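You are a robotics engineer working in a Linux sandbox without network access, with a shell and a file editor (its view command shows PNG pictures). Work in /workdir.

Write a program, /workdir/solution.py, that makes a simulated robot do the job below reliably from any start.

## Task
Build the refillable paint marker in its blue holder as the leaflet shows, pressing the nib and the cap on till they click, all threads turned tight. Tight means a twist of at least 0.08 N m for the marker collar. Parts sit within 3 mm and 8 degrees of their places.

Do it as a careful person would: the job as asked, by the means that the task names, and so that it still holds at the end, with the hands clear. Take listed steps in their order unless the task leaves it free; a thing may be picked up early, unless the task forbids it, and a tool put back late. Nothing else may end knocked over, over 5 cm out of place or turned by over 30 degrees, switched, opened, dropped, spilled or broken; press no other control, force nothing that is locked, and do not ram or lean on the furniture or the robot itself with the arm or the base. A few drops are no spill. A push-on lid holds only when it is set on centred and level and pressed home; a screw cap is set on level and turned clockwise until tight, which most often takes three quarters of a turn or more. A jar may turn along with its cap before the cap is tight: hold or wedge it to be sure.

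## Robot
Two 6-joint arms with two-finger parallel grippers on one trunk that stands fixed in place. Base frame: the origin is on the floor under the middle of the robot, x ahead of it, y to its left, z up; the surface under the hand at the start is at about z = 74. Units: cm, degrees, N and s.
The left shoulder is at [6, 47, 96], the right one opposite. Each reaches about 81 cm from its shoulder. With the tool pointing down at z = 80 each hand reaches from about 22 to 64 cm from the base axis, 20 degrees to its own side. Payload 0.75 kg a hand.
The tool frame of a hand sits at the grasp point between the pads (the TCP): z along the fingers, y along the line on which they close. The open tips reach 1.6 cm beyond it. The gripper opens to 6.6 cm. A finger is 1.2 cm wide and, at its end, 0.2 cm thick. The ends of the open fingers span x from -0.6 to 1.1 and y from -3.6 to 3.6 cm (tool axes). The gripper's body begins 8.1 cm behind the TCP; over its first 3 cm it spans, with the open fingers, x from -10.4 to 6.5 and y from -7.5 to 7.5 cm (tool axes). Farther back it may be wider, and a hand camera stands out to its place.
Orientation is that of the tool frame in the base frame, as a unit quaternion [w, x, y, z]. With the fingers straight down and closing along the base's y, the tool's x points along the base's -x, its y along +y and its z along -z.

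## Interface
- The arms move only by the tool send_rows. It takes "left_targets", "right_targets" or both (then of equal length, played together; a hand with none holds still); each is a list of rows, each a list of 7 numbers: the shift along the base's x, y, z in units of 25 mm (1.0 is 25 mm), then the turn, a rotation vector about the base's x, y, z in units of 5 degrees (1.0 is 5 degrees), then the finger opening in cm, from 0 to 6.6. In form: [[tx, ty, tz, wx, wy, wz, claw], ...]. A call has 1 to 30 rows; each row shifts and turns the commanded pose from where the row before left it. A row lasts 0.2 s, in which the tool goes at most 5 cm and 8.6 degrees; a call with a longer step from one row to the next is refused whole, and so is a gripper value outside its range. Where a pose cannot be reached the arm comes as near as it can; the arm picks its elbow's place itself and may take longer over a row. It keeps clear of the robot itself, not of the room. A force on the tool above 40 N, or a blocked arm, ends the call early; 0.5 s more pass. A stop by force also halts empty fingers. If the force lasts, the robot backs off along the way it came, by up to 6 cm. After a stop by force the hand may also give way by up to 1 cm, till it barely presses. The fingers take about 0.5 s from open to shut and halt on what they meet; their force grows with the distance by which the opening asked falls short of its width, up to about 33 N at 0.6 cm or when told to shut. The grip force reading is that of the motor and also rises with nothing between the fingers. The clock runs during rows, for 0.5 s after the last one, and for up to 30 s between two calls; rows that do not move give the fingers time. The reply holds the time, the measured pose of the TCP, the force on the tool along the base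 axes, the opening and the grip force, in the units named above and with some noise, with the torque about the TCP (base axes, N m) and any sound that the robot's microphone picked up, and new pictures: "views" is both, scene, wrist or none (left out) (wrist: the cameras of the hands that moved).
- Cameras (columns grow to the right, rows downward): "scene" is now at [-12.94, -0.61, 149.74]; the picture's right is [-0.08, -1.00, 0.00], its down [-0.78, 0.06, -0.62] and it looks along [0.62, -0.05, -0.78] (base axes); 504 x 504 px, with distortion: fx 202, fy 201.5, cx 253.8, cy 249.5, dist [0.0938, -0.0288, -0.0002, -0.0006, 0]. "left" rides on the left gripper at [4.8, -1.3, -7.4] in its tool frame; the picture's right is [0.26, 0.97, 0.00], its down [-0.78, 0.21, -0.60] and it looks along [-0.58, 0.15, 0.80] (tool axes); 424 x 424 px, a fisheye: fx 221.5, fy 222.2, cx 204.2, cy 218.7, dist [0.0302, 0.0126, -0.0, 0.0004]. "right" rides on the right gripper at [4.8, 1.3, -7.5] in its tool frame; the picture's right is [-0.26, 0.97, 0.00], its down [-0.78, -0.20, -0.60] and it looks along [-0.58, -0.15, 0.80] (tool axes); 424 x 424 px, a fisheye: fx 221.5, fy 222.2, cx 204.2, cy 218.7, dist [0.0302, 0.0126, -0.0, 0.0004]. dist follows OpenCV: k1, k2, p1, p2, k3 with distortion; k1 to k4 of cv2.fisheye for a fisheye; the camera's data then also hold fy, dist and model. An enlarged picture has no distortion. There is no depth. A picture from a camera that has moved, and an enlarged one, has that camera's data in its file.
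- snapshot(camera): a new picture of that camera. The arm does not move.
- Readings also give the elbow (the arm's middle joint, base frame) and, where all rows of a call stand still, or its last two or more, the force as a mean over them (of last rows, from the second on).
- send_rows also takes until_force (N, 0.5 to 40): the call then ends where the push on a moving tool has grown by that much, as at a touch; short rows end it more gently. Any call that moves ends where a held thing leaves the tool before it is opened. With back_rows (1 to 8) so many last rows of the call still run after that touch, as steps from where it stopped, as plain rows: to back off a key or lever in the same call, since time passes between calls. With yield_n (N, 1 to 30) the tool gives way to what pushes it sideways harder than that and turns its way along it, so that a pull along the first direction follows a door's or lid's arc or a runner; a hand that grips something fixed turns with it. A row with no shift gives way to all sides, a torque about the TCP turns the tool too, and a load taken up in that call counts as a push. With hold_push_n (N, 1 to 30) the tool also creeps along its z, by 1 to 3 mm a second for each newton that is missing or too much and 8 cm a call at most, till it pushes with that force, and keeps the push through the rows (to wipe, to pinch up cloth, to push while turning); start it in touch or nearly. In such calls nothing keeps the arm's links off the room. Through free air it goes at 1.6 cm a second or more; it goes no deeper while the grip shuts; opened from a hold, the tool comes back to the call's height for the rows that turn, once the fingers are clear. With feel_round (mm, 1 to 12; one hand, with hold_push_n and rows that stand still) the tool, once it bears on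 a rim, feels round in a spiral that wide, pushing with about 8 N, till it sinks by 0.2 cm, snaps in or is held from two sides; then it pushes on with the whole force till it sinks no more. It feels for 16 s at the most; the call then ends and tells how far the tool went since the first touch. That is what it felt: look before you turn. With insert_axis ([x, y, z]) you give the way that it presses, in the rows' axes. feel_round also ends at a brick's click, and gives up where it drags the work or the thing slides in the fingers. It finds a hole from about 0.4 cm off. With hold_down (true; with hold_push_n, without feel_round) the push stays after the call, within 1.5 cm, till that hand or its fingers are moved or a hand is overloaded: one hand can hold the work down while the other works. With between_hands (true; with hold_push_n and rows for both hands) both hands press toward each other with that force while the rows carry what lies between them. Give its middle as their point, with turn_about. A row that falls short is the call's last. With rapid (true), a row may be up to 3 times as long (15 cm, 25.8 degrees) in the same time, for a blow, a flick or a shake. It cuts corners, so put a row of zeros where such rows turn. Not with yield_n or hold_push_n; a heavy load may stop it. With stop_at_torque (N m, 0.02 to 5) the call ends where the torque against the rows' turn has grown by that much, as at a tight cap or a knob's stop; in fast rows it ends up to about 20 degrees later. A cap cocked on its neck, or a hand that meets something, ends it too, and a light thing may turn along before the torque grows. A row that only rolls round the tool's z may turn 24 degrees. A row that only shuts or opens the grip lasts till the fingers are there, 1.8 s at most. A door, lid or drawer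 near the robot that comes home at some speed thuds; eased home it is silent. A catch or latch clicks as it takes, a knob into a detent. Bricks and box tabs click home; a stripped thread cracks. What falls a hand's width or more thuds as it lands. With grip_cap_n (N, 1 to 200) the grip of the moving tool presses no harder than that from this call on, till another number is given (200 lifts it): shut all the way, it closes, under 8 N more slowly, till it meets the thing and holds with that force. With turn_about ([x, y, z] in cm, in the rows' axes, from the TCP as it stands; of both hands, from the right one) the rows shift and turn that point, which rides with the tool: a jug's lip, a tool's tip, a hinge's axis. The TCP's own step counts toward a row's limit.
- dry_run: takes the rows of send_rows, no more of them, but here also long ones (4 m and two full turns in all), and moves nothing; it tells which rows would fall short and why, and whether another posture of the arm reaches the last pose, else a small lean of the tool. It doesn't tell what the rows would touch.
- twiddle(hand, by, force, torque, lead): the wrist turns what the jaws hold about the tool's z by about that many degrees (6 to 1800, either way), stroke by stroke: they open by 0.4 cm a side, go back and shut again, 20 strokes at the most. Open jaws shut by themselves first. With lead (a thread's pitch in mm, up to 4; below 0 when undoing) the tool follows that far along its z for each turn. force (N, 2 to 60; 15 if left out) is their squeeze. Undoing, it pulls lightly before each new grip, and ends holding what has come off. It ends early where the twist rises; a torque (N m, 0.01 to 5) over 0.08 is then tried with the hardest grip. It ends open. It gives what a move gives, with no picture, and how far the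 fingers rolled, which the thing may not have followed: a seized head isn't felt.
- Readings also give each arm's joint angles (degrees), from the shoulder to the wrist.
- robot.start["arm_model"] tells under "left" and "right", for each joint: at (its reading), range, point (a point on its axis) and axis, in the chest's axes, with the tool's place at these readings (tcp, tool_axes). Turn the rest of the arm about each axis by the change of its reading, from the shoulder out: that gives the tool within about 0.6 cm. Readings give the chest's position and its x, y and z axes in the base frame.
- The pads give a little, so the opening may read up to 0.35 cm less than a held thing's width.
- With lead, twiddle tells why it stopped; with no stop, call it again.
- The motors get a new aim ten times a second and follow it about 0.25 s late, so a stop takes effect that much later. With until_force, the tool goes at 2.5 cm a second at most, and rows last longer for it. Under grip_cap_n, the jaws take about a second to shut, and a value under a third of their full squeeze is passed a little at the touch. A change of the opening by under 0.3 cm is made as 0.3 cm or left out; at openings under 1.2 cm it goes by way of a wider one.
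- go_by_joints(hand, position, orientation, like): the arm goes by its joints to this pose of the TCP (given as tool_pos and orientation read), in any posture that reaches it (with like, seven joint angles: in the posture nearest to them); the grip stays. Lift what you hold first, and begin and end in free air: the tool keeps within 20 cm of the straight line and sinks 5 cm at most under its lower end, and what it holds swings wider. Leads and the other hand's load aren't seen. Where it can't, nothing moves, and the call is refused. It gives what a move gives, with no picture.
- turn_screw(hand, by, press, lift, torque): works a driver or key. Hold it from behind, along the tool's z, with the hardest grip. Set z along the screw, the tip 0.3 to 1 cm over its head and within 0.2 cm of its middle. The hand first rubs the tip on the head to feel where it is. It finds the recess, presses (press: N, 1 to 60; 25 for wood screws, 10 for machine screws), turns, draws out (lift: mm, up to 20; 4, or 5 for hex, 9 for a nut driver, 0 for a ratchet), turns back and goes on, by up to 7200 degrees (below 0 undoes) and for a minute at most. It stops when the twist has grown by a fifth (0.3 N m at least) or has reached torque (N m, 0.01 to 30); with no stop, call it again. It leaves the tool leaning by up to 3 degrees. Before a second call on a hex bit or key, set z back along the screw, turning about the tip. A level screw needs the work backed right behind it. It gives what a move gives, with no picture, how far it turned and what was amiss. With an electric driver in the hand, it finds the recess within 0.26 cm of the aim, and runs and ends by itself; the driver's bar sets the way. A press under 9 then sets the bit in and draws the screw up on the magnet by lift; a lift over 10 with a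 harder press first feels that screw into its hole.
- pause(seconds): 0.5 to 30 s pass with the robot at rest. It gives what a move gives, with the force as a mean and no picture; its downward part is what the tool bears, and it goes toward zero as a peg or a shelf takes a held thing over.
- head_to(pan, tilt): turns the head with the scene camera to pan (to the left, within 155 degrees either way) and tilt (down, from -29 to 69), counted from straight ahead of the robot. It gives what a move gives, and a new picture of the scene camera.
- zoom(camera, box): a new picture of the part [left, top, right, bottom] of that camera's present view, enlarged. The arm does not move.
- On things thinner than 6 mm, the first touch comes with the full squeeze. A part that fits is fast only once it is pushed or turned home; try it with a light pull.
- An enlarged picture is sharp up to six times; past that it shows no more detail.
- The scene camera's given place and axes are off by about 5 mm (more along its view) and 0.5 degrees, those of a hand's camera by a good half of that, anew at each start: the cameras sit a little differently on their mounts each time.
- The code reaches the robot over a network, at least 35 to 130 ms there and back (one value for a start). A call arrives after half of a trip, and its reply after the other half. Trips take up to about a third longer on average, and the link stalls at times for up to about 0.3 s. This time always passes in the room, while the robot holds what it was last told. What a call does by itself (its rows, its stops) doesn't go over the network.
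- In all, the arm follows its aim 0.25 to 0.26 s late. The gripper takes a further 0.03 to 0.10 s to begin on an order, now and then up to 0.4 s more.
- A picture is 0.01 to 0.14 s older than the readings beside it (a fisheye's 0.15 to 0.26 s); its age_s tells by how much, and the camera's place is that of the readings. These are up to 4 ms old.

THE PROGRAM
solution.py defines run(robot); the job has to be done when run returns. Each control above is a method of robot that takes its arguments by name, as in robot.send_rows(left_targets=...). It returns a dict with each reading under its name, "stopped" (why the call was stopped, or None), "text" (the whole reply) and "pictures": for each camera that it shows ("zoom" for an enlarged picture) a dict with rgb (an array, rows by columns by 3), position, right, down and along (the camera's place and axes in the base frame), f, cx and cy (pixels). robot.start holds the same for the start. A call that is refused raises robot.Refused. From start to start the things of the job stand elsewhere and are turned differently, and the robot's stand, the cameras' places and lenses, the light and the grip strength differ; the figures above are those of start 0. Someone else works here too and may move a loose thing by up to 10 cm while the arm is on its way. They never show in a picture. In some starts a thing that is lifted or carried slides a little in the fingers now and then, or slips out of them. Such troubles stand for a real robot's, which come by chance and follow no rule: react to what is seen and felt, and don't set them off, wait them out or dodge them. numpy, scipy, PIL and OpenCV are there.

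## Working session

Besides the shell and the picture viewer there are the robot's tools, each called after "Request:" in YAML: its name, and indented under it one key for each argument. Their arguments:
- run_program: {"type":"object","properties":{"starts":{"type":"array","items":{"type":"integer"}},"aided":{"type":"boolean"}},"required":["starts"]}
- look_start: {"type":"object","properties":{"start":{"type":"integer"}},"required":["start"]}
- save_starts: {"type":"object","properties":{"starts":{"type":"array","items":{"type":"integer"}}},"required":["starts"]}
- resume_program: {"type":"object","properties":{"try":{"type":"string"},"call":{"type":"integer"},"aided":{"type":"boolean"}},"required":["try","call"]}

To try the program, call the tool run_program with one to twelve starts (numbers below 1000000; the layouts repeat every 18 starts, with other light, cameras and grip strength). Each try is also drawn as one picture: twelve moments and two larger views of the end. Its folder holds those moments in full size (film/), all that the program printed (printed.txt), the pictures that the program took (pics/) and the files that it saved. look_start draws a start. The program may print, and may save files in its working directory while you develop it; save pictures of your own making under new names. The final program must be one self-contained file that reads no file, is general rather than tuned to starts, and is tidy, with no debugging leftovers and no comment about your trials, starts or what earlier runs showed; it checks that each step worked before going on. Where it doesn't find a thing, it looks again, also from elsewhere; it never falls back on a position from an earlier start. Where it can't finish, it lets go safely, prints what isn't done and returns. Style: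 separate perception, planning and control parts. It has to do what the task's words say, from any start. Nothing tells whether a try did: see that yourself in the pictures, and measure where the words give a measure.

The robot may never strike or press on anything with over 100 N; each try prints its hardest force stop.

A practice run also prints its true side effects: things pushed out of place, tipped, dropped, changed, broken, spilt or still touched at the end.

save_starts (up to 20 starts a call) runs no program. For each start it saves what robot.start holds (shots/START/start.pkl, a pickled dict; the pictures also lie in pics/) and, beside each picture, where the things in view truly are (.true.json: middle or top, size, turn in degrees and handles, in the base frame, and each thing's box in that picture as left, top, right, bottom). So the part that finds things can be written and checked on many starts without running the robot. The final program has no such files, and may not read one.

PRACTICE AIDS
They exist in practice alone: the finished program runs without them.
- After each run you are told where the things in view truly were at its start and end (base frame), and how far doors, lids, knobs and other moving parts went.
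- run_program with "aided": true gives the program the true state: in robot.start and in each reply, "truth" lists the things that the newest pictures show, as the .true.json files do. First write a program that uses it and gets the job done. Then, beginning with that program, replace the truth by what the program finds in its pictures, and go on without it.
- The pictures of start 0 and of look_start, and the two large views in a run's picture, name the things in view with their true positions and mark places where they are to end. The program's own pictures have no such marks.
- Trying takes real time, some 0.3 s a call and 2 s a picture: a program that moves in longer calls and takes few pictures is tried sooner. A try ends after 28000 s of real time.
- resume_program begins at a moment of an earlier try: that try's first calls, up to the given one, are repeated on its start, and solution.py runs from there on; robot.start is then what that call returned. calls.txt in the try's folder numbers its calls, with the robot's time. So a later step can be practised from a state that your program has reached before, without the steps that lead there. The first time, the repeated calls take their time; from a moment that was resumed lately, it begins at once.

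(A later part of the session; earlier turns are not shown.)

```bash
cd /workdir && cat src/50*
```

```text
# ======================================================================
# The job
# ======================================================================

TABLE_HEIGHT = 74.0
SEARCH_ORDER = [CAP, BARREL, RING, VALVE, COLLAR, NIB, BALL]


class Bench:
    """Both arms and what they know of the table: moving about in it and looking."""

    def __init__(self, robot):
        self.robot = robot
        self.arms = {side: Arm(robot, side) for side in ('left', 'right')}
        self.scene = self.lens = self.wood = self.correction = None

    @property
    def linkages(self):
        return {side: arm.links for side, arm in self.arms.items()}

    @property
    def surcharges(self):
        return {side: 0.5 * arm.parked + 0.7 * (arm.wood is None) for side, arm in self.arms.items()}

    def go(self, arm, tool, opening=None):
        """Rises clear of the things, crosses over and comes straight down to a pose."""
        heights, load, arm.parked = HeightMap(self.scene), arm.load_points(), False
        rise = 1.5 - heights.headroom(arm.pose, max(arm.width, opening or 0), load)
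        if rise > 0.4:
            arm.slide(shifted(arm.pose, UP * rise), 0.7, free=False)
        arm.opening = opening or arm.opening
        above = max(1.5 - heights.headroom(tool, max(arm.width, arm.opening), load), 0)
        arm.follow(transit(arm.links, heights, arm.joints, arm.links.joints(shifted(tool, UP * above)),
                           max(arm.width, arm.opening), load), rest=2)
        arm.take_bearings()
        if above > 0.3:
            arm.slide(tool, 0.7, rest=2)

    def park(self, arm):
        tool = pose_of([25, np.sign(arm.links.shoulder[1]) * 45, 105], rot_y(175))
        if self.scene is None:
            arm.follow([arm.links.joints(tool)])
        elif not arm.parked:
            self.go(arm, tool)
        arm.parked = True

    def use(self, side):
        """An arm, ready for work: the other one is out of its way, and it knows how its readings err."""
        for other in set(self.arms) - {side}:
            self.park(self.arms[other])
        arm, seen = self.arms[side], 0
        for swing, back in ((0, 0), (40, 0), (-40, 0), (0, 8), (30, 12), (-30, 12)) if arm.wood is None else ():
            toward = heading(azimuth(arm.links.shoulder - self.scene.holder[:3, 3]))
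            tools = (plan_view(arm.links, HeightMap(self.scene), arm.mount, self.scene.holder[:3, 3] + toward * (back + more), swing)[0]
                     for more in (0, 6, 12, 18))
            self.go(arm, next((tool for tool in tools if tool is not None), arm.pose), WIDE_OPEN)
            view, located = self.locate(arm, lost=seen == 0)
            seen += located
            if seen == 3:
                arm.wood = wood_colour(view, self.scene.board)
                break
        if arm.wood is None:
            raise Setback(f'the {side} camera does not find the board')
        return arm

    def locate(self, arm, lost=False):
        """Takes a wide picture and learns from it where the hand truly is."""
        view = arm.look()
        fit = locate_hand(view, arm.pose, self.scene, arm.hiders() + self.scene.loose_bodies(), lost)
        log('loc', arm.side, fit.match, twist_between(arm.pose, fit.pose), fit.doubt)  # dev
        if fit.match > 0.5:
            arm.links.learn(arm.joints, fit.pose, fit.doubt)
        view.pose = arm.pose @ arm.mount
        if fit.match < 0.6: draw(view, [self.scene.fixtures()], 'loc', arm.hiders())  # dev
        return view, fit.match > 0.5

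    def tiles(self, board):
        """Enlarged pictures of the board and of the table on both sides of it."""
        half = self.lens.focal[0] * 0.21
        middles = np.clip(self.lens.project(apply(board, [[0, y, 0] for y in (0, 26, -26)])), half, self.lens.size - half)
        return [View(self.robot.zoom(camera='scene', box=np.r_[middle - half, middle + half].tolist())['pictures']['zoom'],
                     self.lens.pose) for middle in middles]

    def find_board(self):
        """Sets up the scene from the head's camera, which is turned if it doesn't show the board well."""
        for pan in (None, 0, 20, -20):
            reply = self.robot.snapshot(camera='scene') if pan is None else self.robot.head_to(pan=pan, tilt=52)
            self.lens = View(reply['pictures']['scene'])
            rough = rough_holder(self.lens, TABLE_HEIGHT)
            tiles = self.tiles(rough)
            fit, correction = fit_board([self.lens] + tiles, rough)
            log('board', fit.match, fit.pose[:3, 3])  # dev
            if fit.match > 0.35:
                for view in [self.lens] + tiles:
                    view.pose = correction @ view.pose
                self.wood = wood_colour(self.lens, fit.pose)
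                self.scene = Scene(fit.pose, fit.pose, find_leaflet(self.lens, fit.pose))
                self.scene.loose[BALL] = fit.pose @ raised(STANDS[-1][1], PEDESTAL_SEAT)
                return tiles
        raise Setback('the holder is not in sight')

    def survey(self):
        """Parks the arms and looks where the holder and the loose parts are. Hidden ones keep their last places."""
        for arm in self.arms.values():
            self.park(arm)
        tiles = self.find_board() if self.scene is None else self.tiles(self.scene.board)
        scene = self.scene
        scene.holder = follow_holder(tiles[0], scene)
        self.note_parts([Search(tile, self.wood, scene) for tile in tiles], SEARCH_ORDER)
        draw(tiles[0], [scene.fixtures(), scene.loose_bodies()], 'survey')  # dev

    def note_parts(self, searches, parts):
        for part in parts:
            if part not in self.scene.fitted:
                fit = find_part(part, searches, self.scene.loose.get(part))
                log('  found', part.name, fit.match, None if fit.pose is None else (part.middle(fit.pose), fit.pose[:3, 2]))  # dev
                if fit.pose is not None:
                    self.scene.loose[part] = right_way_up(part, fit.pose)

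    def search_closely(self):
        """Looks over the table with the hands' cameras till no part is missing."""
        for x, y in ((3, 9), (3, -9), (-13, 9), (-13, -9), (3, 27), (3, -27), (-13, 27), (-13, -27)):
            missing = [part for part in SEARCH_ORDER if part not in self.scene.loose and part not in self.scene.fitted]
            if not missing:
                return
            target = apply(self.scene.board, [x, y, 0])
            with suppress(Setback):
                arm = self.view_from_above(target)
                views = [self.locate(arm)[0], arm.look_at(target[None], 12.0)]
                self.note_parts([Search(view, arm.wood, self.scene, arm.hiders()) for view in views], missing)

    def view_from_above(self, target):
        """Brings the arm that suits best to where its camera sees round a point; gives that arm."""
        def planned(arm):
            return plan_view(arm.links, HeightMap(self.scene), arm.mount, target)

        arm = self.use(min(self.arms, key=lambda side: planned(self.arms[side])[1] + self.surcharges[side]))
        tool = planned(arm)[0]
        if tool is None:
            raise Setback('no hand gets a view there')
        self.go(arm, tool, WIDE_OPEN)
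        return arm

    def look_at_marker(self, arm, but=None):
        """Close views of the marker's top and of what the hand holds over it, and the marker's pose in them."""
        scene = self.scene

        def column(low, high):
            return apply(raised(scene.holder, scene.top), grid_points((-1.9, 1.9, 2), (-1.9, 1.9, 2), (low, high, 2)))

        views = [arm.look_at(np.r_[column(-4.5, 0), apply(arm.pose, arm.load_points())], 0.3)]
        if arm.load is BARREL:
            views.append(arm.look_at(column(-1, 3.5)))
        hiders = arm.hiders() + (placed(but.solids, raised(scene.holder, scene.fitted[but])) if but else [])
        fit = sight_marker(views, scene, hiders, but)
        log('marker', fit.match, twist_between(raised(scene.holder, scene.top), raised(fit.pose, scene.top)), fit.doubt)  # dev
        if fit.match < 0.3:
            draw(views[0], [carried(scene.marker(but), fit.pose)], 'nomarker', hiders)  # dev
            raise Setback('the marker is not where it was')
        return views, fit.pose

    def check_load(self, arm, views, hiders=()):
        """Sees how the load now sits in the fingers."""
        part = arm.load
        dump('held ' + part.name, views, arm.pose, part, arm.hold, arm.width, list(hiders))  # dev
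        fit = sight_held(views, arm.pose, part, arm.hold, arm.hiders(with_load=False) + list(hiders))
        log('held', part.name, fit.match, arm.width, twist_between(arm.hold, inverse(arm.pose) @ fit.pose), fit.doubt)  # dev
        if not arm.holding:
            raise Setback(f'the {part.name} has slipped out')
        if fit.match > 0.3:
            arm.hold = inverse(arm.pose) @ fit.pose
        return fit.match > 0.3

    def check_fitted(self, arm, part):
        """Sees how high a part sits in the marker; gives its pose."""
        (view,), marker = self.look_at_marker(arm, part)
        if part is not COLLAR or part.rest == self.scene.fitted[part]: dump('fitted ' + part.name, view, self.scene, marker, part, arm.pose, arm.width)  # dev
        fit = sight_fitted(view, self.scene, marker, part, arm.hiders())
        foot = apply(inverse(marker), fit.pose[:3, 3])
        log('fitted', part.name, fit.match, foot, angle_between(fit.pose[:3, 2], UP), 'truth', truth(self, part))  # dev
        draw(view, [placed(part.solids, fit.pose), carried(self.scene.marker(part), marker)], 'fitted ' + part.name, arm.hiders())  # dev
        if fit.match < 0.3:
            del self.scene.fitted[part]
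            raise Setback(f'the {part.name} is not on the marker')
        self.scene.fitted[part] = foot[2]
        return marker, fit.pose


class Job(Bench):
    """The steps of the leaflet."""
    ROUNDS = 6
    TWIST = 0.13
    AIMING_OFF = 0.08 * np.array([(0, 0), (0, 0), (1, 0), (-1, 0), (0, 1), (0, -1), (2, 0), (-2, 0), (0, 0)])

    def __init__(self, robot):
        super().__init__(robot)
        self.done = []
        self.troubles = (Setback, robot.Refused, ValueError)

    def build(self):
        for part in PARTS[len(self.done):]:
            for attempt in range(self.ROUNDS):
                try:
                    self.add(part)
                    break
                except self.troubles:
                    log('SETBACK', part.name, __import__('traceback').format_exc()[-600:] if not isinstance(sys.exception(), Setback) else sys.exception())  # dev
                    self.free_hands()
                    if attempt == self.ROUNDS - 1:
                        raise
            self.done.append(part)
            log('DONE', part.name, self.robot.n); save(self.robot, part.name.split()[-1], self)  # dev

    def add(self, part):
        """Gets a part onto the marker, unless it is there already, and makes it fast."""
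        if self.scene is None or part not in self.scene.fitted:
            self.survey()
            if part not in self.scene.loose or part is BARREL:
                self.search_closely()
            if part in self.scene.loose:
                arm = self.fetch(part)
                self.insert(arm, part)
            else:
                arm = self.view_from_above(apply(self.scene.holder, UP * self.scene.top))
                self.scene.fitted[part] = part.rest
            if part is BALL:
                self.check_ball(arm)
                return
            self.check_fitted(arm, part)
        if part is COLLAR:
            self.screw(part)
        elif part in (NIB, CAP) or self.scene.fitted[part] > part.seat + 0.2:
            self.press(part)
        self.scene.fitted[part] = part.seat

    def free_hands(self):
        """Puts down what is held, opens the fingers and parks the arms."""
        for arm in self.arms.values():
            for _ in range(3):
                try:
                    if arm.holding:
                        self.set_down(arm)
                    arm.load = None
                    if not arm.parked:
                        arm.grip(max(arm.opening, arm.width + 0.9))
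                    self.park(arm)
                    break
                except self.troubles:
                    log('SETBACK freeing', __import__('traceback').format_exc())  # dev
                    continue

    # ---- getting a part into the hand

    def fetch(self, part):
        """Gives an arm that holds the part in a way that suits the marker."""
        for _ in range(7):
            if part not in self.scene.loose:
                raise Setback(f'the {part.name} is not in sight')
            leg = plan_leg(self.scene, self.linkages, part, self.surcharges)
            if leg is None:
                del self.scene.loose[part]
                raise Setback(f'the {part.name} is out of reach')
            log('LEG', part.name, leg.side, leg.cost, 'lean', angle_between(-leg.tool[:3, 2], self.scene.loose[part][:3, 2]), None if leg.goal is None else (leg.goal[:3, 3], leg.goal[:3, 2]))  # dev
            arm = self.use(leg.side)
            tool = self.approach(arm, part, leg.tool)
            if tool is not None:
                self.close_on(arm, part, self.scene.loose[part], tool, part.squeeze)
                pose = self.scene.loose.pop(part)
                arm.load, arm.hold = part, centred(part, inverse(arm.pose) @ pose)
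                if leg.goal is None:
                    return arm
                self.set_down(arm, leg.goal)
        raise Setback(f'the {part.name} could not be taken')

    def approach(self, arm, part, tool):
        """Looks closely at a loose part from above the planned grasp. Gives that grasp corrected, if it still suits."""
        scene, pose = self.scene, self.scene.loose[part]
        above = apply(pose, part.hull)[:, 2].max() - apply(tool, [PAD_X, 0, FINGERTIP])[2] + 3
        opening = opening_for(part) + 1.2
        above += max(1.2 - HeightMap(scene).headroom(shifted(tool, UP * above), opening), 0)
        self.go(arm, shifted(tool, UP * above), opening)
        wide, _ = self.locate(arm)
        view = arm.look_at(apply(pose, part.hull), 1.0)
        dump('loose ' + part.name, view, arm.wood, scene, part, arm.pose, arm.width)  # dev
        fit = sight_loose(view, arm.wood, scene, part, arm.hiders())
        log('loose', part.name, fit.match, part.middle(fit.pose) - part.middle(pose), fit.pose[:3, 2], 'above floor', apply(fit.pose, part.hull)[:, 2].min() - scene.floor(part.middle(fit.pose)))  # dev
        draw(view, [placed(part.solids, fit.pose)], 'loose ' + part.name, arm.hiders())  # dev
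        if fit.match < (0.3 if part is BALL else 0.42):
            del scene.loose[part]
            self.note_parts([Search(wide, arm.wood, scene, arm.hiders())], [part])
            return None
        scene.loose[part] = found = right_way_up(part, fit.pose)
        about = apply(pose, UP * part.grips[0][0])
        better = shifted(turned(tool, aligning(pose[:3, 2], found[:3, 2]), about), apply(found, UP * part.grips[0][0]) - about)
        before, after = hand_cost(arm.links, HeightMap(scene, part), np.array([tool, shifted(better, UP * 0.15)]),
                                  opening_for(part), 3.0)
        return better if angle_between(pose[:3, 2], found[:3, 2]) < 15 and after < min(before + 10, 40) else None

    def close_on(self, arm, part, pose, tool, squeeze):
        """Lowers the open fingers round a part and shuts them."""
        above = apply(pose, part.hull)[:, 2].max() - apply(tool, [PAD_X, 0, FINGERTIP])[2] + 0.6
        arm.opening, tip = opening_for(part), np.array([PAD_X, 0, FINGERTIP])
        if arm.pose[2, 3] > tool[2, 3] + above:
            arm.slide(shifted(tool, UP * (above + 0.2)), 0.7)
            arm.settle(shifted(tool, UP * above), 0.15, 0.4, tip, 3)
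            arm.slide(tool, 0.4)
        for higher in (0, 0.1, 0.2, 0.3):
            arm.settle(shifted(tool, UP * higher), 0.1, 0.08, tip, 4)
            log('  at grasp', twist_between(tool, arm.pose))  # dev
            arm.grip(0, squeeze)
            log('  width', arm.width, arm.reply[arm.side + '_gripper_force'])  # dev
            excess = arm.width - part.width
            if -0.55 < excess < 0.2:
                return
            arm.grip(opening_for(part))
            if excess < 0:
                break
        raise Setback(f'the fingers missed the {part.name}')

    def set_down(self, arm, goal=None):
        """Puts the load down on the board."""
        part = arm.load
        for height in (3.0, 1.2):
            goal = plan_setting_down(self.scene, arm.links, part, arm.hold, goal)
            if goal is None:
                raise Setback(f'there is no room for the {part.name}')
            self.go(arm, shifted(goal, UP * height) @ inverse(arm.hold))
            if height == 3.0:
                self.locate(arm)
                view = arm.look_at(apply(arm.pose, arm.load_points()), 0.8)
                self.check_load(arm, [view])
                draw(view, [placed(part.solids, arm.pose @ arm.hold)], 'setdown ' + part.name, arm.hiders(False))  # dev
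        tool, middle = goal @ inverse(arm.hold), part.middle(arm.hold)
        arm.settle(shifted(tool, UP * 0.5), 0.3, 0.15, middle, 3)
        arm.slide(shifted(tool, -UP * 0.1), 0.15, free=False)
        self.scene.loose[part], arm.load = arm.pose @ arm.hold, None
        log('  set down', twist_between(goal, arm.pose @ arm.hold), arm.reply[arm.side + '_wrist_force'])  # dev
        arm.grip(opening_for(part))

    # ---- setting a part into the marker

    def insert(self, arm, part):
        """Sets the load into the marker, lets go and rises to where the camera sees it."""
        scene = self.scene
        for hand in self.arms.values():
            hand.clicked = False
        turn = plan_seating(scene, arm.links, part, arm.hold)
        if turn is None:
            raise Setback(f'the hold on the {part.name} does not suit the marker')

        def tool_at(marker, height):
            return marker @ pose_of(UP * height, rot_z(turn)) @ inverse(arm.hold)

        self.go(arm, tool_at(scene.holder, scene.top + 1.6))
        self.locate(arm)
        for aside in self.AIMING_OFF:
            views, marker = self.look_at_marker(arm)
            before = arm.hold
            seen = self.check_load(arm, views)
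            draw(views[-1], [placed(part.solids, arm.pose @ arm.hold), carried(scene.marker(), marker)], 'hover ' + part.name, arm.hiders(False))  # dev
            if not seen:
                raise Setback(f'the {part.name} sits askew in the fingers')
            steady = angle_between(before[:3, 2], arm.hold[:3, 2]) < 8 or part is BALL
            aimed = shifted(marker, rot_z(azimuth(arm.pose[:3, 0])) @ np.r_[aside, 0])
            if steady and self.enter(arm, part, aimed, tool_at):
                scene.fitted[part], arm.load = part.rest, None
                arm.grip(part.width + 0.8)
                self.withdraw(arm)
                return
            arm.slide(shifted(arm.pose, UP * (apply(marker, UP * (scene.top + 1.2)) - (arm.pose @ arm.hold)[:3, 3])[2]), 0.4, free=False)
            arm.slide(tool_at(marker, scene.top + 1.2), 0.4, rest=2)
        raise Setback(f'the {part.name} does not go in')

    def enter(self, arm, part, marker, tool_at):
        """Lowers the load through the marker's mouths; tells whether it is in far enough to be let go."""
        foot, low = arm.hold[:3, 3], release_height(part)

        def place():
            return apply(inverse(marker), (arm.pose @ arm.hold)[:3, 3])

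        arm.settle(tool_at(marker, self.scene.top + 0.5), 0.15, 0.2, foot, 3)
        if part is BALL:
            arm.settle(tool_at(marker, low), 0.1, 0.1, foot)
            log('  ball at', place())  # dev
            return np.hypot(*place()[:2]) < 0.25 and arm.holding
        for mouth in part.mouths:
            arm.settle(tool_at(marker, mouth + 0.45), 0.2, 0.15, foot, 3)
            arm.line_up(foot, apply(marker, UP * mouth), 0.05)
            before = place()  # dev
            arm.dip(foot, apply(marker, UP * (mouth - 0.5))[2])
            log('  enter', before, '->', place(), 'IN' if place()[2] < mouth - 0.18 else 'RIM', arm.reply[arm.side + '_wrist_force'])  # dev
            if place()[2] > mouth - 0.18:
                return False
        guided = shifted(marker, marker[:3, :2] @ np.clip(place()[:2], -0.12, 0.12))
        stalls = 0
        while place()[2] > low + 0.12 and stalls < 2:
            before = place()[2]
            arm.slide(tool_at(guided, max(before - 0.6, low) - 0.15 * stalls), 0.15, free=False)
            log('  down', place(), arm.reply[arm.side + '_wrist_force'])  # dev
            stalls += place()[2] > before - 0.1
        view = arm.look_at(apply(arm.pose, arm.load_points()), 0.5)
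        self.check_load(arm, [view], carried(self.scene.marker(), marker))
        log('  down seen', place())  # dev
        draw(view, [placed(part.solids, arm.pose @ arm.hold), carried(self.scene.marker(), marker)], 'down ' + part.name, arm.hiders(False))  # dev
        return place()[2] < (part.rest + part.mouths[-1]) / 2 + 0.15

    def withdraw(self, arm):
        """Raises the open fingers to just over the marker."""
        tip = apply(arm.pose, [PAD_X, 0, FINGERTIP])
        arm.slide(shifted(arm.pose, UP * (apply(self.scene.holder, UP * (self.scene.top + 1.8)) - tip)[2]), 0.5, free=False, rest=2)

    def check_ball(self, arm):
        """Looks down the barrel for the ball."""
        mouth = apply(self.scene.holder, UP * self.scene.top)
        for height in (12, 9, 16):
            tool = plan_bore_view(arm.links, HeightMap(self.scene), arm.mount, mouth + UP * height)
            if tool is not None:
                self.go(arm, tool, WIDE_OPEN)
                arm.settle(tool, 0.15, 0.5, arm.mount[:3, 3], 3)
                view = arm.look_at(mouth[None], 1.2)
                dump('bore', view, self.scene.holder, arm.wood); draw(view, [], 'bore', gamma=0.4)  # dev
                log('ball truth', truth(self, BALL))  # dev
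                if ball_in_bore(view, arm.wood, mouth):
                    return
        del self.scene.fitted[BALL]
        raise Setback('the ball is not in the barrel')

    # ---- making a part fast

    def come_over(self, part, sweeps=(0,)):
        """Brings an arm over a part on the marker. Gives the arm, its grasp and the angle that it can turn it by."""
        scene = self.scene
        plan = plan_clasp(scene, self.linkages, part, self.surcharges, sweeps)
        if plan is None:
            raise Setback(f'the {part.name} on the marker is out of reach')
        arm, tool = self.use(plan[0]), shifted(plan[1], scene.holder[:3, 3])
        self.go(arm, shifted(tool, UP * (scene.top + 1.8 + scene.holder[2, 3] - apply(tool, [PAD_X, 0, FINGERTIP])[2])),
                opening_for(part))
        self.locate(arm)
        log('CLASP', part.name, plan[0], angle_between(-plan[1][:3, 2], UP), plan[2])  # dev
        return arm, plan[1], plan[2]

    def press(self, part):
        """Presses a part home; the nib and the cap have to click."""
        arm, grasp, _ = self.come_over(part)
        snaps = part in (NIB, CAP)
        for _ in range(5):
            _, pose = self.check_fitted(arm, part)
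            over = self.scene.fitted[part] - part.seat
            if over < 0.35 and (not snaps or any(hand.clicked for hand in self.arms.values())):
                return
            self.close_on(arm, part, pose, shifted(grasp, pose[:3, 3]), 200 if snaps else part.squeeze)
            arm.press(apply(inverse(grasp), UP * part.grips[0][0]), 30 if snaps else 8, max(over, 0) + 0.4)
            arm.grip(opening_for(part))
            self.withdraw(arm)
        raise Setback(f'the {part.name} does not go home')

    def screw(self, part):
        """Turns the collar, stroke by stroke, till it is down and has twice withstood more than the twist that is asked.

        The squeeze is such that the fingers would slip before the loose holder turns along."""
        arm, grasp, sweep = self.come_over(part, (4, 6, 9, 12))
        stops = beyond = 0
        for _ in range(int(2400 / sweep)):
            _, pose = self.check_fitted(arm, part)
            down = self.scene.fitted[part] < part.seat + 0.2
            if stops >= 2:
                self.withdraw(arm)
                if down:
                    return
                break
            centre, tool = pose[:3, 3], shifted(grasp, pose[:3, 3])
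            self.close_on(arm, part, pose, tool, 20 if beyond < 400 else 200)
            met = arm.wind(shifted(tool, -UP * 0.03), centre, sweep, THREAD_PITCH * sweep / 360 * (not down), self.TWIST)
            stops, beyond = stops + 1 if met else 0, beyond + sweep * down
            arm.grip(opening_for(part))
            angle = wrapped(-twist_between(tool, arm.pose)[5] - sweep / 2) + sweep / 2
            log('  stroke', met, angle)  # dev
            arm.follow([arm.links.joints(turned(tool, rot_z(-a), centre))
                        for a in np.linspace(angle, 0, int(abs(angle) / 7) + 2)[1:]], rest=2)
        raise Setback(f'the {part.name} does not get tight')


def run(robot):
    robot = Proxy(robot)  # dev
    job = Job(robot)
    try:
        job.build()
    except job.troubles as trouble:
        print(f"Not done: {', '.join(part.name for part in PARTS if part not in job.done)} ({trouble}).")
    job.free_hands()
    report(job)  # dev
```

```bash
cd /workdir && cat src/20* src/27*
```

```text
# ======================================================================
# Perception: fitting shapes to pictures
# ======================================================================

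class View:
    """A picture with its camera."""

    def __init__(self, picture, pose=None):
        self.rgb = np.asarray(picture['rgb'])
        self.size = self.rgb.shape[0]
        self.focal = np.array([picture['f'], picture.get('fy', picture['f'])], float)
        self.centre = np.array([picture['cx'], picture['cy']], float) - 0.5
        self.model, self.dist = picture.get('model'), picture.get('dist')
        self.pose = self.given_pose(picture) if pose is None else pose
        smooth = cv2.GaussianBlur(self.rgb.astype(np.float32), (0, 0), 1.0)
        self.slopes = [cv2.Sobel(smooth, cv2.CV_32F, 1 - k, k, scale=0.125) for k in (0, 1)]

    @staticmethod
    def given_pose(picture):
        axes = np.array([picture['right'], picture['down'], picture['along']], float).T
        return pose_of(picture['position'], Rotation.from_matrix(axes).as_matrix())

    @property
    def eye(self):
        return self.pose[:3, 3]

    def project(self, points):
        local = (np.asarray(points, float) - self.eye) @ self.pose[:3, :3]
        off = np.hypot(local[..., 0], local[..., 1]) + 1e-12
        t = np.arctan2(off, local[..., 2])
        if self.model == 'fisheye':
            t = t * np.polyval(np.r_[self.dist[3::-1], 1], t * t)
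        else:
            t = np.tan(np.minimum(t, 1.5))
            if self.model:
                t = t * np.polyval(np.r_[self.dist[1::-1], 1], np.minimum(t * t, 2))
        return self.centre + self.focal * local[..., :2] * (t / off)[..., None]

    def rays(self, pixels):
        flat = (np.asarray(pixels, float) - self.centre) / self.focal
        t = off = np.linalg.norm(flat, axis=-1) + 1e-12
        for _ in range(8 if self.model else 0):
            t = off / np.polyval(np.r_[self.dist[3 if self.model == 'fisheye' else 1::-1], 1], t * t)
        t = t if self.model == 'fisheye' else np.arctan(t)
        return np.concatenate([flat * (np.sin(t) / off)[..., None], np.cos(t)[..., None]], axis=-1) @ self.pose[:3, :3].T

    def at_height(self, pixels, z):
        rays = self.rays(pixels)
        return self.eye + rays * (z - self.eye[2]) / np.minimum(rays[..., 2:], -1e-3)

    def scale(self, point):
        """Pixels to the centimetre at a point."""
        return self.focal[0] / np.linalg.norm(point - self.eye)

    def within(self, pixels, margin=3):
        inside = ((pixels > margin) & (pixels < self.size - 1 - margin)).all(axis=-1)
        if self.model == 'fisheye':
            inside &= np.linalg.norm((pixels - self.centre) / self.focal, axis=-1) < 1.08
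        return inside

    @staticmethod
    def sample(image, pixels):
        return cv2.remap(image, pixels.astype(np.float32), None, cv2.INTER_LINEAR, borderMode=cv2.BORDER_REPLICATE)

    def normals(self, points, directions):
        along = unit(self.project(points + 0.01 * directions) - self.project(points))
        return np.c_[along[:, 1], -along[:, 0]]

    def find_edges(self, pixels, normals, reach):
        """How far along each normal the likeliest edge lies, and its strength."""
        offsets = np.arange(-np.ceil(reach) - 1, np.ceil(reach) + 1.1, 0.5)
        at = pixels[:, None] + offsets[:, None] * normals[:, None]
        gx, gy = (self.sample(s, at) for s in self.slopes)
        nx, ny = normals[:, 0, None, None], normals[:, 1, None, None]
        across, along = np.linalg.norm(gx * nx + gy * ny, axis=2), np.linalg.norm(gy * nx - gx * ny, axis=2)
        peak = (across[:, 2:-2] >= across[:, 1:-3]) & (across[:, 2:-2] > across[:, 3:-1])
        strength = np.where(peak, np.maximum(across - 1.5 * along, 0)[:, 2:-2], 0)
        best = np.argmax(strength / (strength + 6) * np.exp(-(offsets[2:-2] / reach) ** 2), axis=1)
        rows = np.arange(len(best))
        a, b, c = (across[rows, best + k] for k in (0, 2, 4))
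        return offsets[best + 2] + np.clip((a - c) / (2 * (a - 2 * b + c) - 1e-6), -0.5, 0.5), strength[rows, best]

    def edge_map(self, angle, blur):
        """From 0 to 1, how clearly an edge with its normal at this angle lies near each pixel."""
        (gx, gy), (nx, ny) = self.slopes, heading(angle)[:2].astype(np.float32)
        strength = np.maximum(np.linalg.norm(gx * nx + gy * ny, axis=2) - 1.5 * np.linalg.norm(gy * nx - gx * ny, axis=2), 0)
        return cv2.GaussianBlur(cv2.dilate(strength / (strength + 3), np.ones((3, 3))), (0, 0), blur)


def unhidden(points, eye, body):
    keep = np.ones(len(points), bool)
    for solid, pose in body:
        back = inverse(pose)
        keep[keep] = ~solid.hides(apply(back, points[keep]), apply(back, eye))
    return keep


def visible_edges(body, view, hiders=(), gap=5.0):
    """Points on the edges of a body that the view shows, about gap pixels apart, and the edges' normals there."""
    found = []
    for solid, pose in body:
        points, runs, _ = solid.edges(apply(inverse(pose), view.eye), gap / view.scale(pose[:3, 3]))
        found.append((apply(pose, points), runs @ pose[:3, :3].T))
    points, runs = (np.concatenate(x) for x in zip(*found))
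    keep = view.within(view.project(points))
    keep[keep] = unhidden(points[keep], view.eye, list(body) + list(hiders))
    return points[keep], view.normals(points[keep], runs[keep])


@dataclass
class Fit:
    pose: np.ndarray
    match: float
    doubt: np.ndarray = field(default_factory=lambda: np.zeros(6))


def best_fit(fits):
    return max(fits, key=lambda fit: fit.match)


def freedom(shift, turn, axes=np.eye(3)):
    """How far a pose may be off along and about the given axes, as a matrix from unit errors to a twist."""
    return np.kron(np.eye(2), axes) * np.r_[np.ones(3) * shift, np.ones(3) * turn]


def fit_pose(body, pose, views, spread, about, hiders=(), reaches=(9, 6, 4, 3, 2, 2), start=None):
    """Moves a body, within the spread round the pose, till its edges lie on those in the views."""
    errors = np.zeros(6) if start is None else np.linalg.lstsq(spread, twist_between(
        pose_of(about, pose[:3, :3]), start @ inverse(pose) @ pose_of(about, pose[:3, :3])), rcond=None)[0]
    for reach in reaches:
        twist = spread @ errors
        here, rows = carried(body, moved(pose, twist, about)), []
        for view in views:
            points, normals = visible_edges(here, view, hiders)
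            if len(points):
                pixels = view.project(points)
                pull = np.stack([((view.project(points + 1e-3 * e) - pixels) * normals).sum(axis=1) * 1e3
                                 for e in np.eye(3)], axis=1)
                swing = np.radians(np.cross(points - about - twist[:3], pull))
                rows.append((np.c_[pull, swing] @ spread, *view.find_edges(pixels, normals, reach)))
        if sum(len(row[1]) for row in rows) < 12:
            return Fit(pose, 0.0)
        slopes, offsets, strengths = (np.concatenate(x) for x in zip(*rows))
        step = np.zeros(6)
        for width in (0.6, 0.6, 0.3, 0.3, 0.3):
            miss = offsets - slopes @ step
            weights = strengths / (strengths + 3) / (1 + (miss / (reach * width)) ** 2) ** 2 * min(1, 150 / len(miss))
            information = slopes.T @ (slopes * weights[:, None]) + np.eye(6)
            step = np.linalg.solve(information, slopes.T @ (weights * offsets) - errors)
        errors = errors + step
    return Fit(moved(pose, spread @ errors, about), float(np.mean((np.abs(miss) < 1) & (strengths > 1.3))),
               np.sqrt(np.diag(spread @ np.linalg.inv(information) @ spread.T)))


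def fit_in_turn(body, pose, views, spread, about, hiders, start=None):
    """Fits a body in the first view and then, if closer ones follow, in all of them."""
    fit = fit_pose(body, pose, views[:1], spread, about, hiders, start=start)
    return fit_pose(body, pose, views, spread, about, hiders, (7, 5, 3, 2, 2), fit.pose) if views[1:] else fit


def slide_to_edges(body, pose, view, about, reach, scales=(1.0,), hiders=()):
    """A rough pose: the body slid across the view, by up to reach cm, to where its edges suit best."""
    points, normals = visible_edges(carried(body, pose), view, hiders)
    pixels, middle = view.project(points), view.project(about)
    bins = np.round(azimuth(normals) / 22.5).astype(int) % 8
    span = int(np.clip(reach * view.scale(about) / 2, 1, 100))
    pad = span + 100
    maps = [np.pad(view.edge_map(22.5 * b, 1.5)[::2, ::2], pad) for b in range(8)]
    best = (-1.0, 1.0, np.zeros(2))
    for scale in scales:
        cells = np.clip(np.round((middle + (pixels - middle) * scale) / 2).astype(int), -99, view.size // 2 + 99) + pad
        score = np.zeros((2 * span + 1,) * 2, np.float32)
        for (x, y), b in zip(cells, bins):
            score += maps[b][y - span:y + span + 1, x - span:x + span + 1]
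        if score.max() > best[0]:
            best = (score.max(), scale, 2 * (np.array(np.unravel_index(score.argmax(), score.shape))[::-1] - span))
    found = view.eye + view.rays(middle + best[2]) * np.linalg.norm(about - view.eye) / best[1]
    return shifted(pose, found - about)


def swing_to_edges(body, pose, view, hiders=(), reach=8):
    """Rough poses, the best first: the body swung round the camera to where its edges suit."""
    points, normals = visible_edges(carried(body, pose), view, hiders, gap=10)
    bins = np.round(azimuth(normals) / 22.5).astype(int) % 8
    maps = np.array([view.edge_map(22.5 * b, 2.5) for b in range(8)])
    steps = np.arange(-reach, reach + 0.1)
    turns = np.stack(np.meshgrid(steps, steps, steps[::2]), axis=-1).reshape(-1, 3) @ view.pose[:3, :3].T
    rotations = Rotation.from_rotvec(np.radians(turns)).as_matrix()
    pixels = view.project(view.eye + (points - view.eye) @ rotations.transpose(0, 2, 1))
    cells = np.clip(np.round(pixels).astype(int), 0, view.size - 1)
    score = (maps[bins, cells[..., 1], cells[..., 0]] * view.within(pixels)).sum(axis=1)
    chosen = []
    for k in np.argsort(-score)[:200]:
        if all(np.linalg.norm(turns[k] - turns[j]) > 2.5 for j in chosen):
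            chosen.append(k)
    return [turned(pose, rotations[k], view.eye) for k in chosen[:5]]


def finger_hiders(tool, opening):
    return placed([finger(side, opening, back=-6.5, margin=0.04) for side in (-1, 1)], tool)


def fit_mount(shots, mount):
    """The camera's pose in the frame of the fingers, from pictures of them, each with its opening."""
    spread, errors = np.array([0.3, 0.3, 0.3, 0.25, 0.25, 0.25]), np.zeros(6)
    for reach in (16, 14, 12, 9, 7, 5, 4, 3, 2, 2):
        information, pull = np.diag(1 / spread ** 2), -errors / spread ** 2
        for picture, opening in shots:
            view = View(picture, moved(mount, errors, mount[:3, 3]))
            lines = [(c[i], c[j], np.linspace(0.05, last, count))
                     for c in (finger(side, opening).corners for side in (-1, 1))
                     for i, j, last, count in ((0, 2, 0.95, 8), (2, 3, 0.8, 2), (3, 7, 0.75, 25), (0, 4, 0.95, 25))]
            points = np.concatenate([a + np.outer(t, b - a) for a, b, t in lines])
            normals = view.normals(points, np.concatenate([np.tile(unit(b - a), (len(t), 1)) for a, b, t in lines]))
            pixels = view.project(points)
            offsets, strengths = view.find_edges(pixels, normals, reach)
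            slopes = np.stack([((pixels - view.project(apply(moved(np.eye(4), 1e-3 * e, view.eye), points)))
                                * normals).sum(axis=1) * 1e3 for e in np.eye(6)], axis=1)
            beside = pixels[:, None] + normals[:, None] * (offsets[:, None] + [-2.5, 2.5])[..., None]
            dark = view.sample(view.rgb, beside).max(axis=2).min(axis=1) < 70
            weights = strengths / (strengths + 10) / (1 + (offsets / reach / 0.7) ** 2) ** 2 * view.within(pixels) * dark
            information += slopes.T @ (slopes * weights[:, None])
            pull += slopes.T @ (weights * offsets)
        errors = errors + np.linalg.solve(information, pull)
    return moved(mount, errors, mount[:3, 3])


# ======================================================================
# Perception: close looks with a hand's camera
# ======================================================================

def locate_hand(view, tool, scene, hiders, lost):
    """Where the tool truly is, from the board and the marker in its camera's picture."""
    body, spread = scene.fixtures(), freedom(2, 5) if lost else freedom(0.5, 1)
    starts = swing_to_edges(body, np.eye(4), view, hiders) if lost else [None]
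    fit = best_fit(fit_pose(body, np.eye(4), [view], spread, tool[:3, 3], hiders, (10, 8, 6, 4, 3, 2, 2), start)
                   for start in starts)
    return Fit(inverse(fit.pose) @ tool, fit.match, fit.doubt)


def outline_match(body, view, hiders):
    """The share of a body's outline along which the view shows an edge."""
    points, normals = visible_edges(body, view, hiders)
    pixels, inside = view.project(points), outline_mask(view, body).astype(np.float32)
    outer = view.sample(inside, pixels[:, None] + normals[:, None] * np.array([[-2.5], [2.5]])).min(axis=1) < 0.5
    offsets, strengths = view.find_edges(pixels, normals, 2)
    return float(np.sum(outer & (np.abs(offsets) < 1.5) & (strengths > 1.3)) / (outer.sum() + 1))


def sight_loose(view, wood, scene, part, hiders):
    """The exact pose of a loose part that is near where the scene has it. It may point either way."""
    body, pose = placed(part.solids), scene.loose[part]
    middle, hiders = part.middle(pose), hiders + scene.loose_bodies(part) + scene.fixtures()[1:-1]
    if abs(pose[2, 2]) > 0.97:
        pose, flip, tilt = turned(pose, aligning(pose[:3, 2], UP * pose[2, 2]), middle), rot_y(180), 1
    else:
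        flip, tilt = rot_z(180), 4
    ways, spread = [pose] + [turned(pose, flip, middle)] * (part not in (BALL, RING)), freedom(0.4, [tilt, tilt, 10])
    fits = []
    for way, start in ((way, start) for way in ways for start in variants(part, way)):
        start = slide_to_edges(body, start, view, middle, 1.0, (0.88, 0.92, 0.96, 1, 1.04, 1.08, 1.12), hiders)
        fit = fit_pose(body, start, [view], spread, part.middle(start), hiders, (14, 9, 6, 4, 3, 2, 2))
        seen = carried(body, fit.pose)
        fits.append((fit.match + outline_match(seen, view, hiders) + 0.3 * colour_match(seen, view, wood, hiders)
                     + 0.05 * (way is ways[0]), fit))
    log('  ways', [(round(w, 2), round(f.match, 2)) for w, f in fits])  # dev
    fit = max(fits, key=lambda pair: pair[0])[1]
    middle, ray = part.middle(fit.pose), unit(part.middle(fit.pose) - view.eye)
    gap = apply(fit.pose, part.hull)[:, 2].min() - scene.floor(middle)
    log('  gap', gap, fit.doubt)  # dev
    if abs(gap) < 0.6:
        fit.pose = shifted(fit.pose, ray * gap / -ray[2] * (1.0 if part is BALL else 0.5))
    return fit


def centred(part, hold):
    """A hold as it is once the shutting fingers have pushed the part to the middle between them."""
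    return shifted(hold, [0, -apply(hold, UP * part.grips[0][0])[1], 0])


def squashed(part, direction, share):
    """The body of a part that is pressed flat along a direction of its frame, and bulges a little across it."""
    along = unit(direction * [1, 1, 0])
    across = np.cross(UP, along)
    return placed(part.solids, pose_of(rotation=np.eye(3) + (1 - share) * (np.outer(across, across) / 4 - np.outer(along, along))))


def sight_held(views, tool, part, hold, hiders):
    """The pose of a part between the fingers, which may have slid or swung there."""
    bodies, pose = [squashed(part, hold[1, :3], share) for share in part.squashes], tool @ hold
    grip, across = apply(pose, UP * part.grips[0][0]), tool[:3, 1]
    front = unit(np.cross(across, pose[:3, 2]))
    spread = freedom([0.2, 0.06, 0.2], [1.5, 6, 3], np.c_[front, across, np.cross(front, across)])
    fits = [fit_in_turn(body, start, views, spread, grip, hiders) for body in bodies for start in variants(part, pose)]
    for good, reach, swings in ((0.78, 0.5, (0, -6, 6)), (0.5, 1.5, (0, -12, 12, -24, 24, -40, 40))):
        if best_fit(fits).match < good:
            starts = [slide_to_edges(bodies[0], turned(pose, from_rotvec(across * swing), grip), views[0], grip, reach,
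                                     (0.94, 0.97, 1, 1.03, 1.06), hiders) for swing in swings]
            fits += [fit_in_turn(body, pose, views, spread * 3 * reach, grip, hiders, start)
                     for start in starts for body in bodies]
    return max(fits, key=lambda fit: fit.match - 0.1 * np.linalg.norm(part.middle(fit.pose) - part.middle(pose))
               - 0.001 * abs(twist_between(pose, fit.pose)[3:] @ pose[:3, 2]))


def sight_marker(views, scene, hiders, but=None):
    """The exact pose of the holder with what is built in it, true above all at its top."""
    body, top = scene.marker(but), apply(scene.holder, UP * scene.top)
    best = fit_in_turn(body, scene.holder, views, freedom(0.15, [0.4, 0.4, 2]), top, hiders)
    if best.match < 0.55:
        start = slide_to_edges(body, scene.holder, views[0], top, 1.5, (0.98, 1, 1.02), hiders)
        best = best_fit([best] + [fit_in_turn(body, start @ pose_of(rotation=rot_z(turn)), views, freedom(0.15, [1, 1, 5]),
                                              apply(start, UP * scene.top), hiders) for turn in (0, -15, 15)])
    return best


def sight_fitted(view, scene, marker, part, hiders):
    """The pose of a part that sits on the marker's axis, somewhere between its seat and its mouth."""
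    body, hiders = placed(part.solids), hiders + carried(scene.marker(part), marker)
    fits = [fit_pose(body, raised(marker, height), [view], freedom([0.04, 0.04, 0.3], [1.5, 1.5, 2]),
                     apply(marker, UP * (height + part.height / 2)), hiders)
            for height in np.arange(part.seat, part.mouths[0], 0.25)]
    return best_fit(fits)


def ball_in_bore(view, wood, mouth):
    """Whether a view straight down the barrel shows the ball: it shines in the bore's wall, which otherwise is black."""
    spots = view.project(mouth + np.linspace(0.3, 0.75, 10)[:, None, None] * heading(np.arange(0, 360, 10.0)))
    shine = np.percentile(view.sample(view.rgb, spots).min(axis=2), 70) / np.exp(wood.mean())
    log('bore', shine)  # dev
    return shine > 0.17
```

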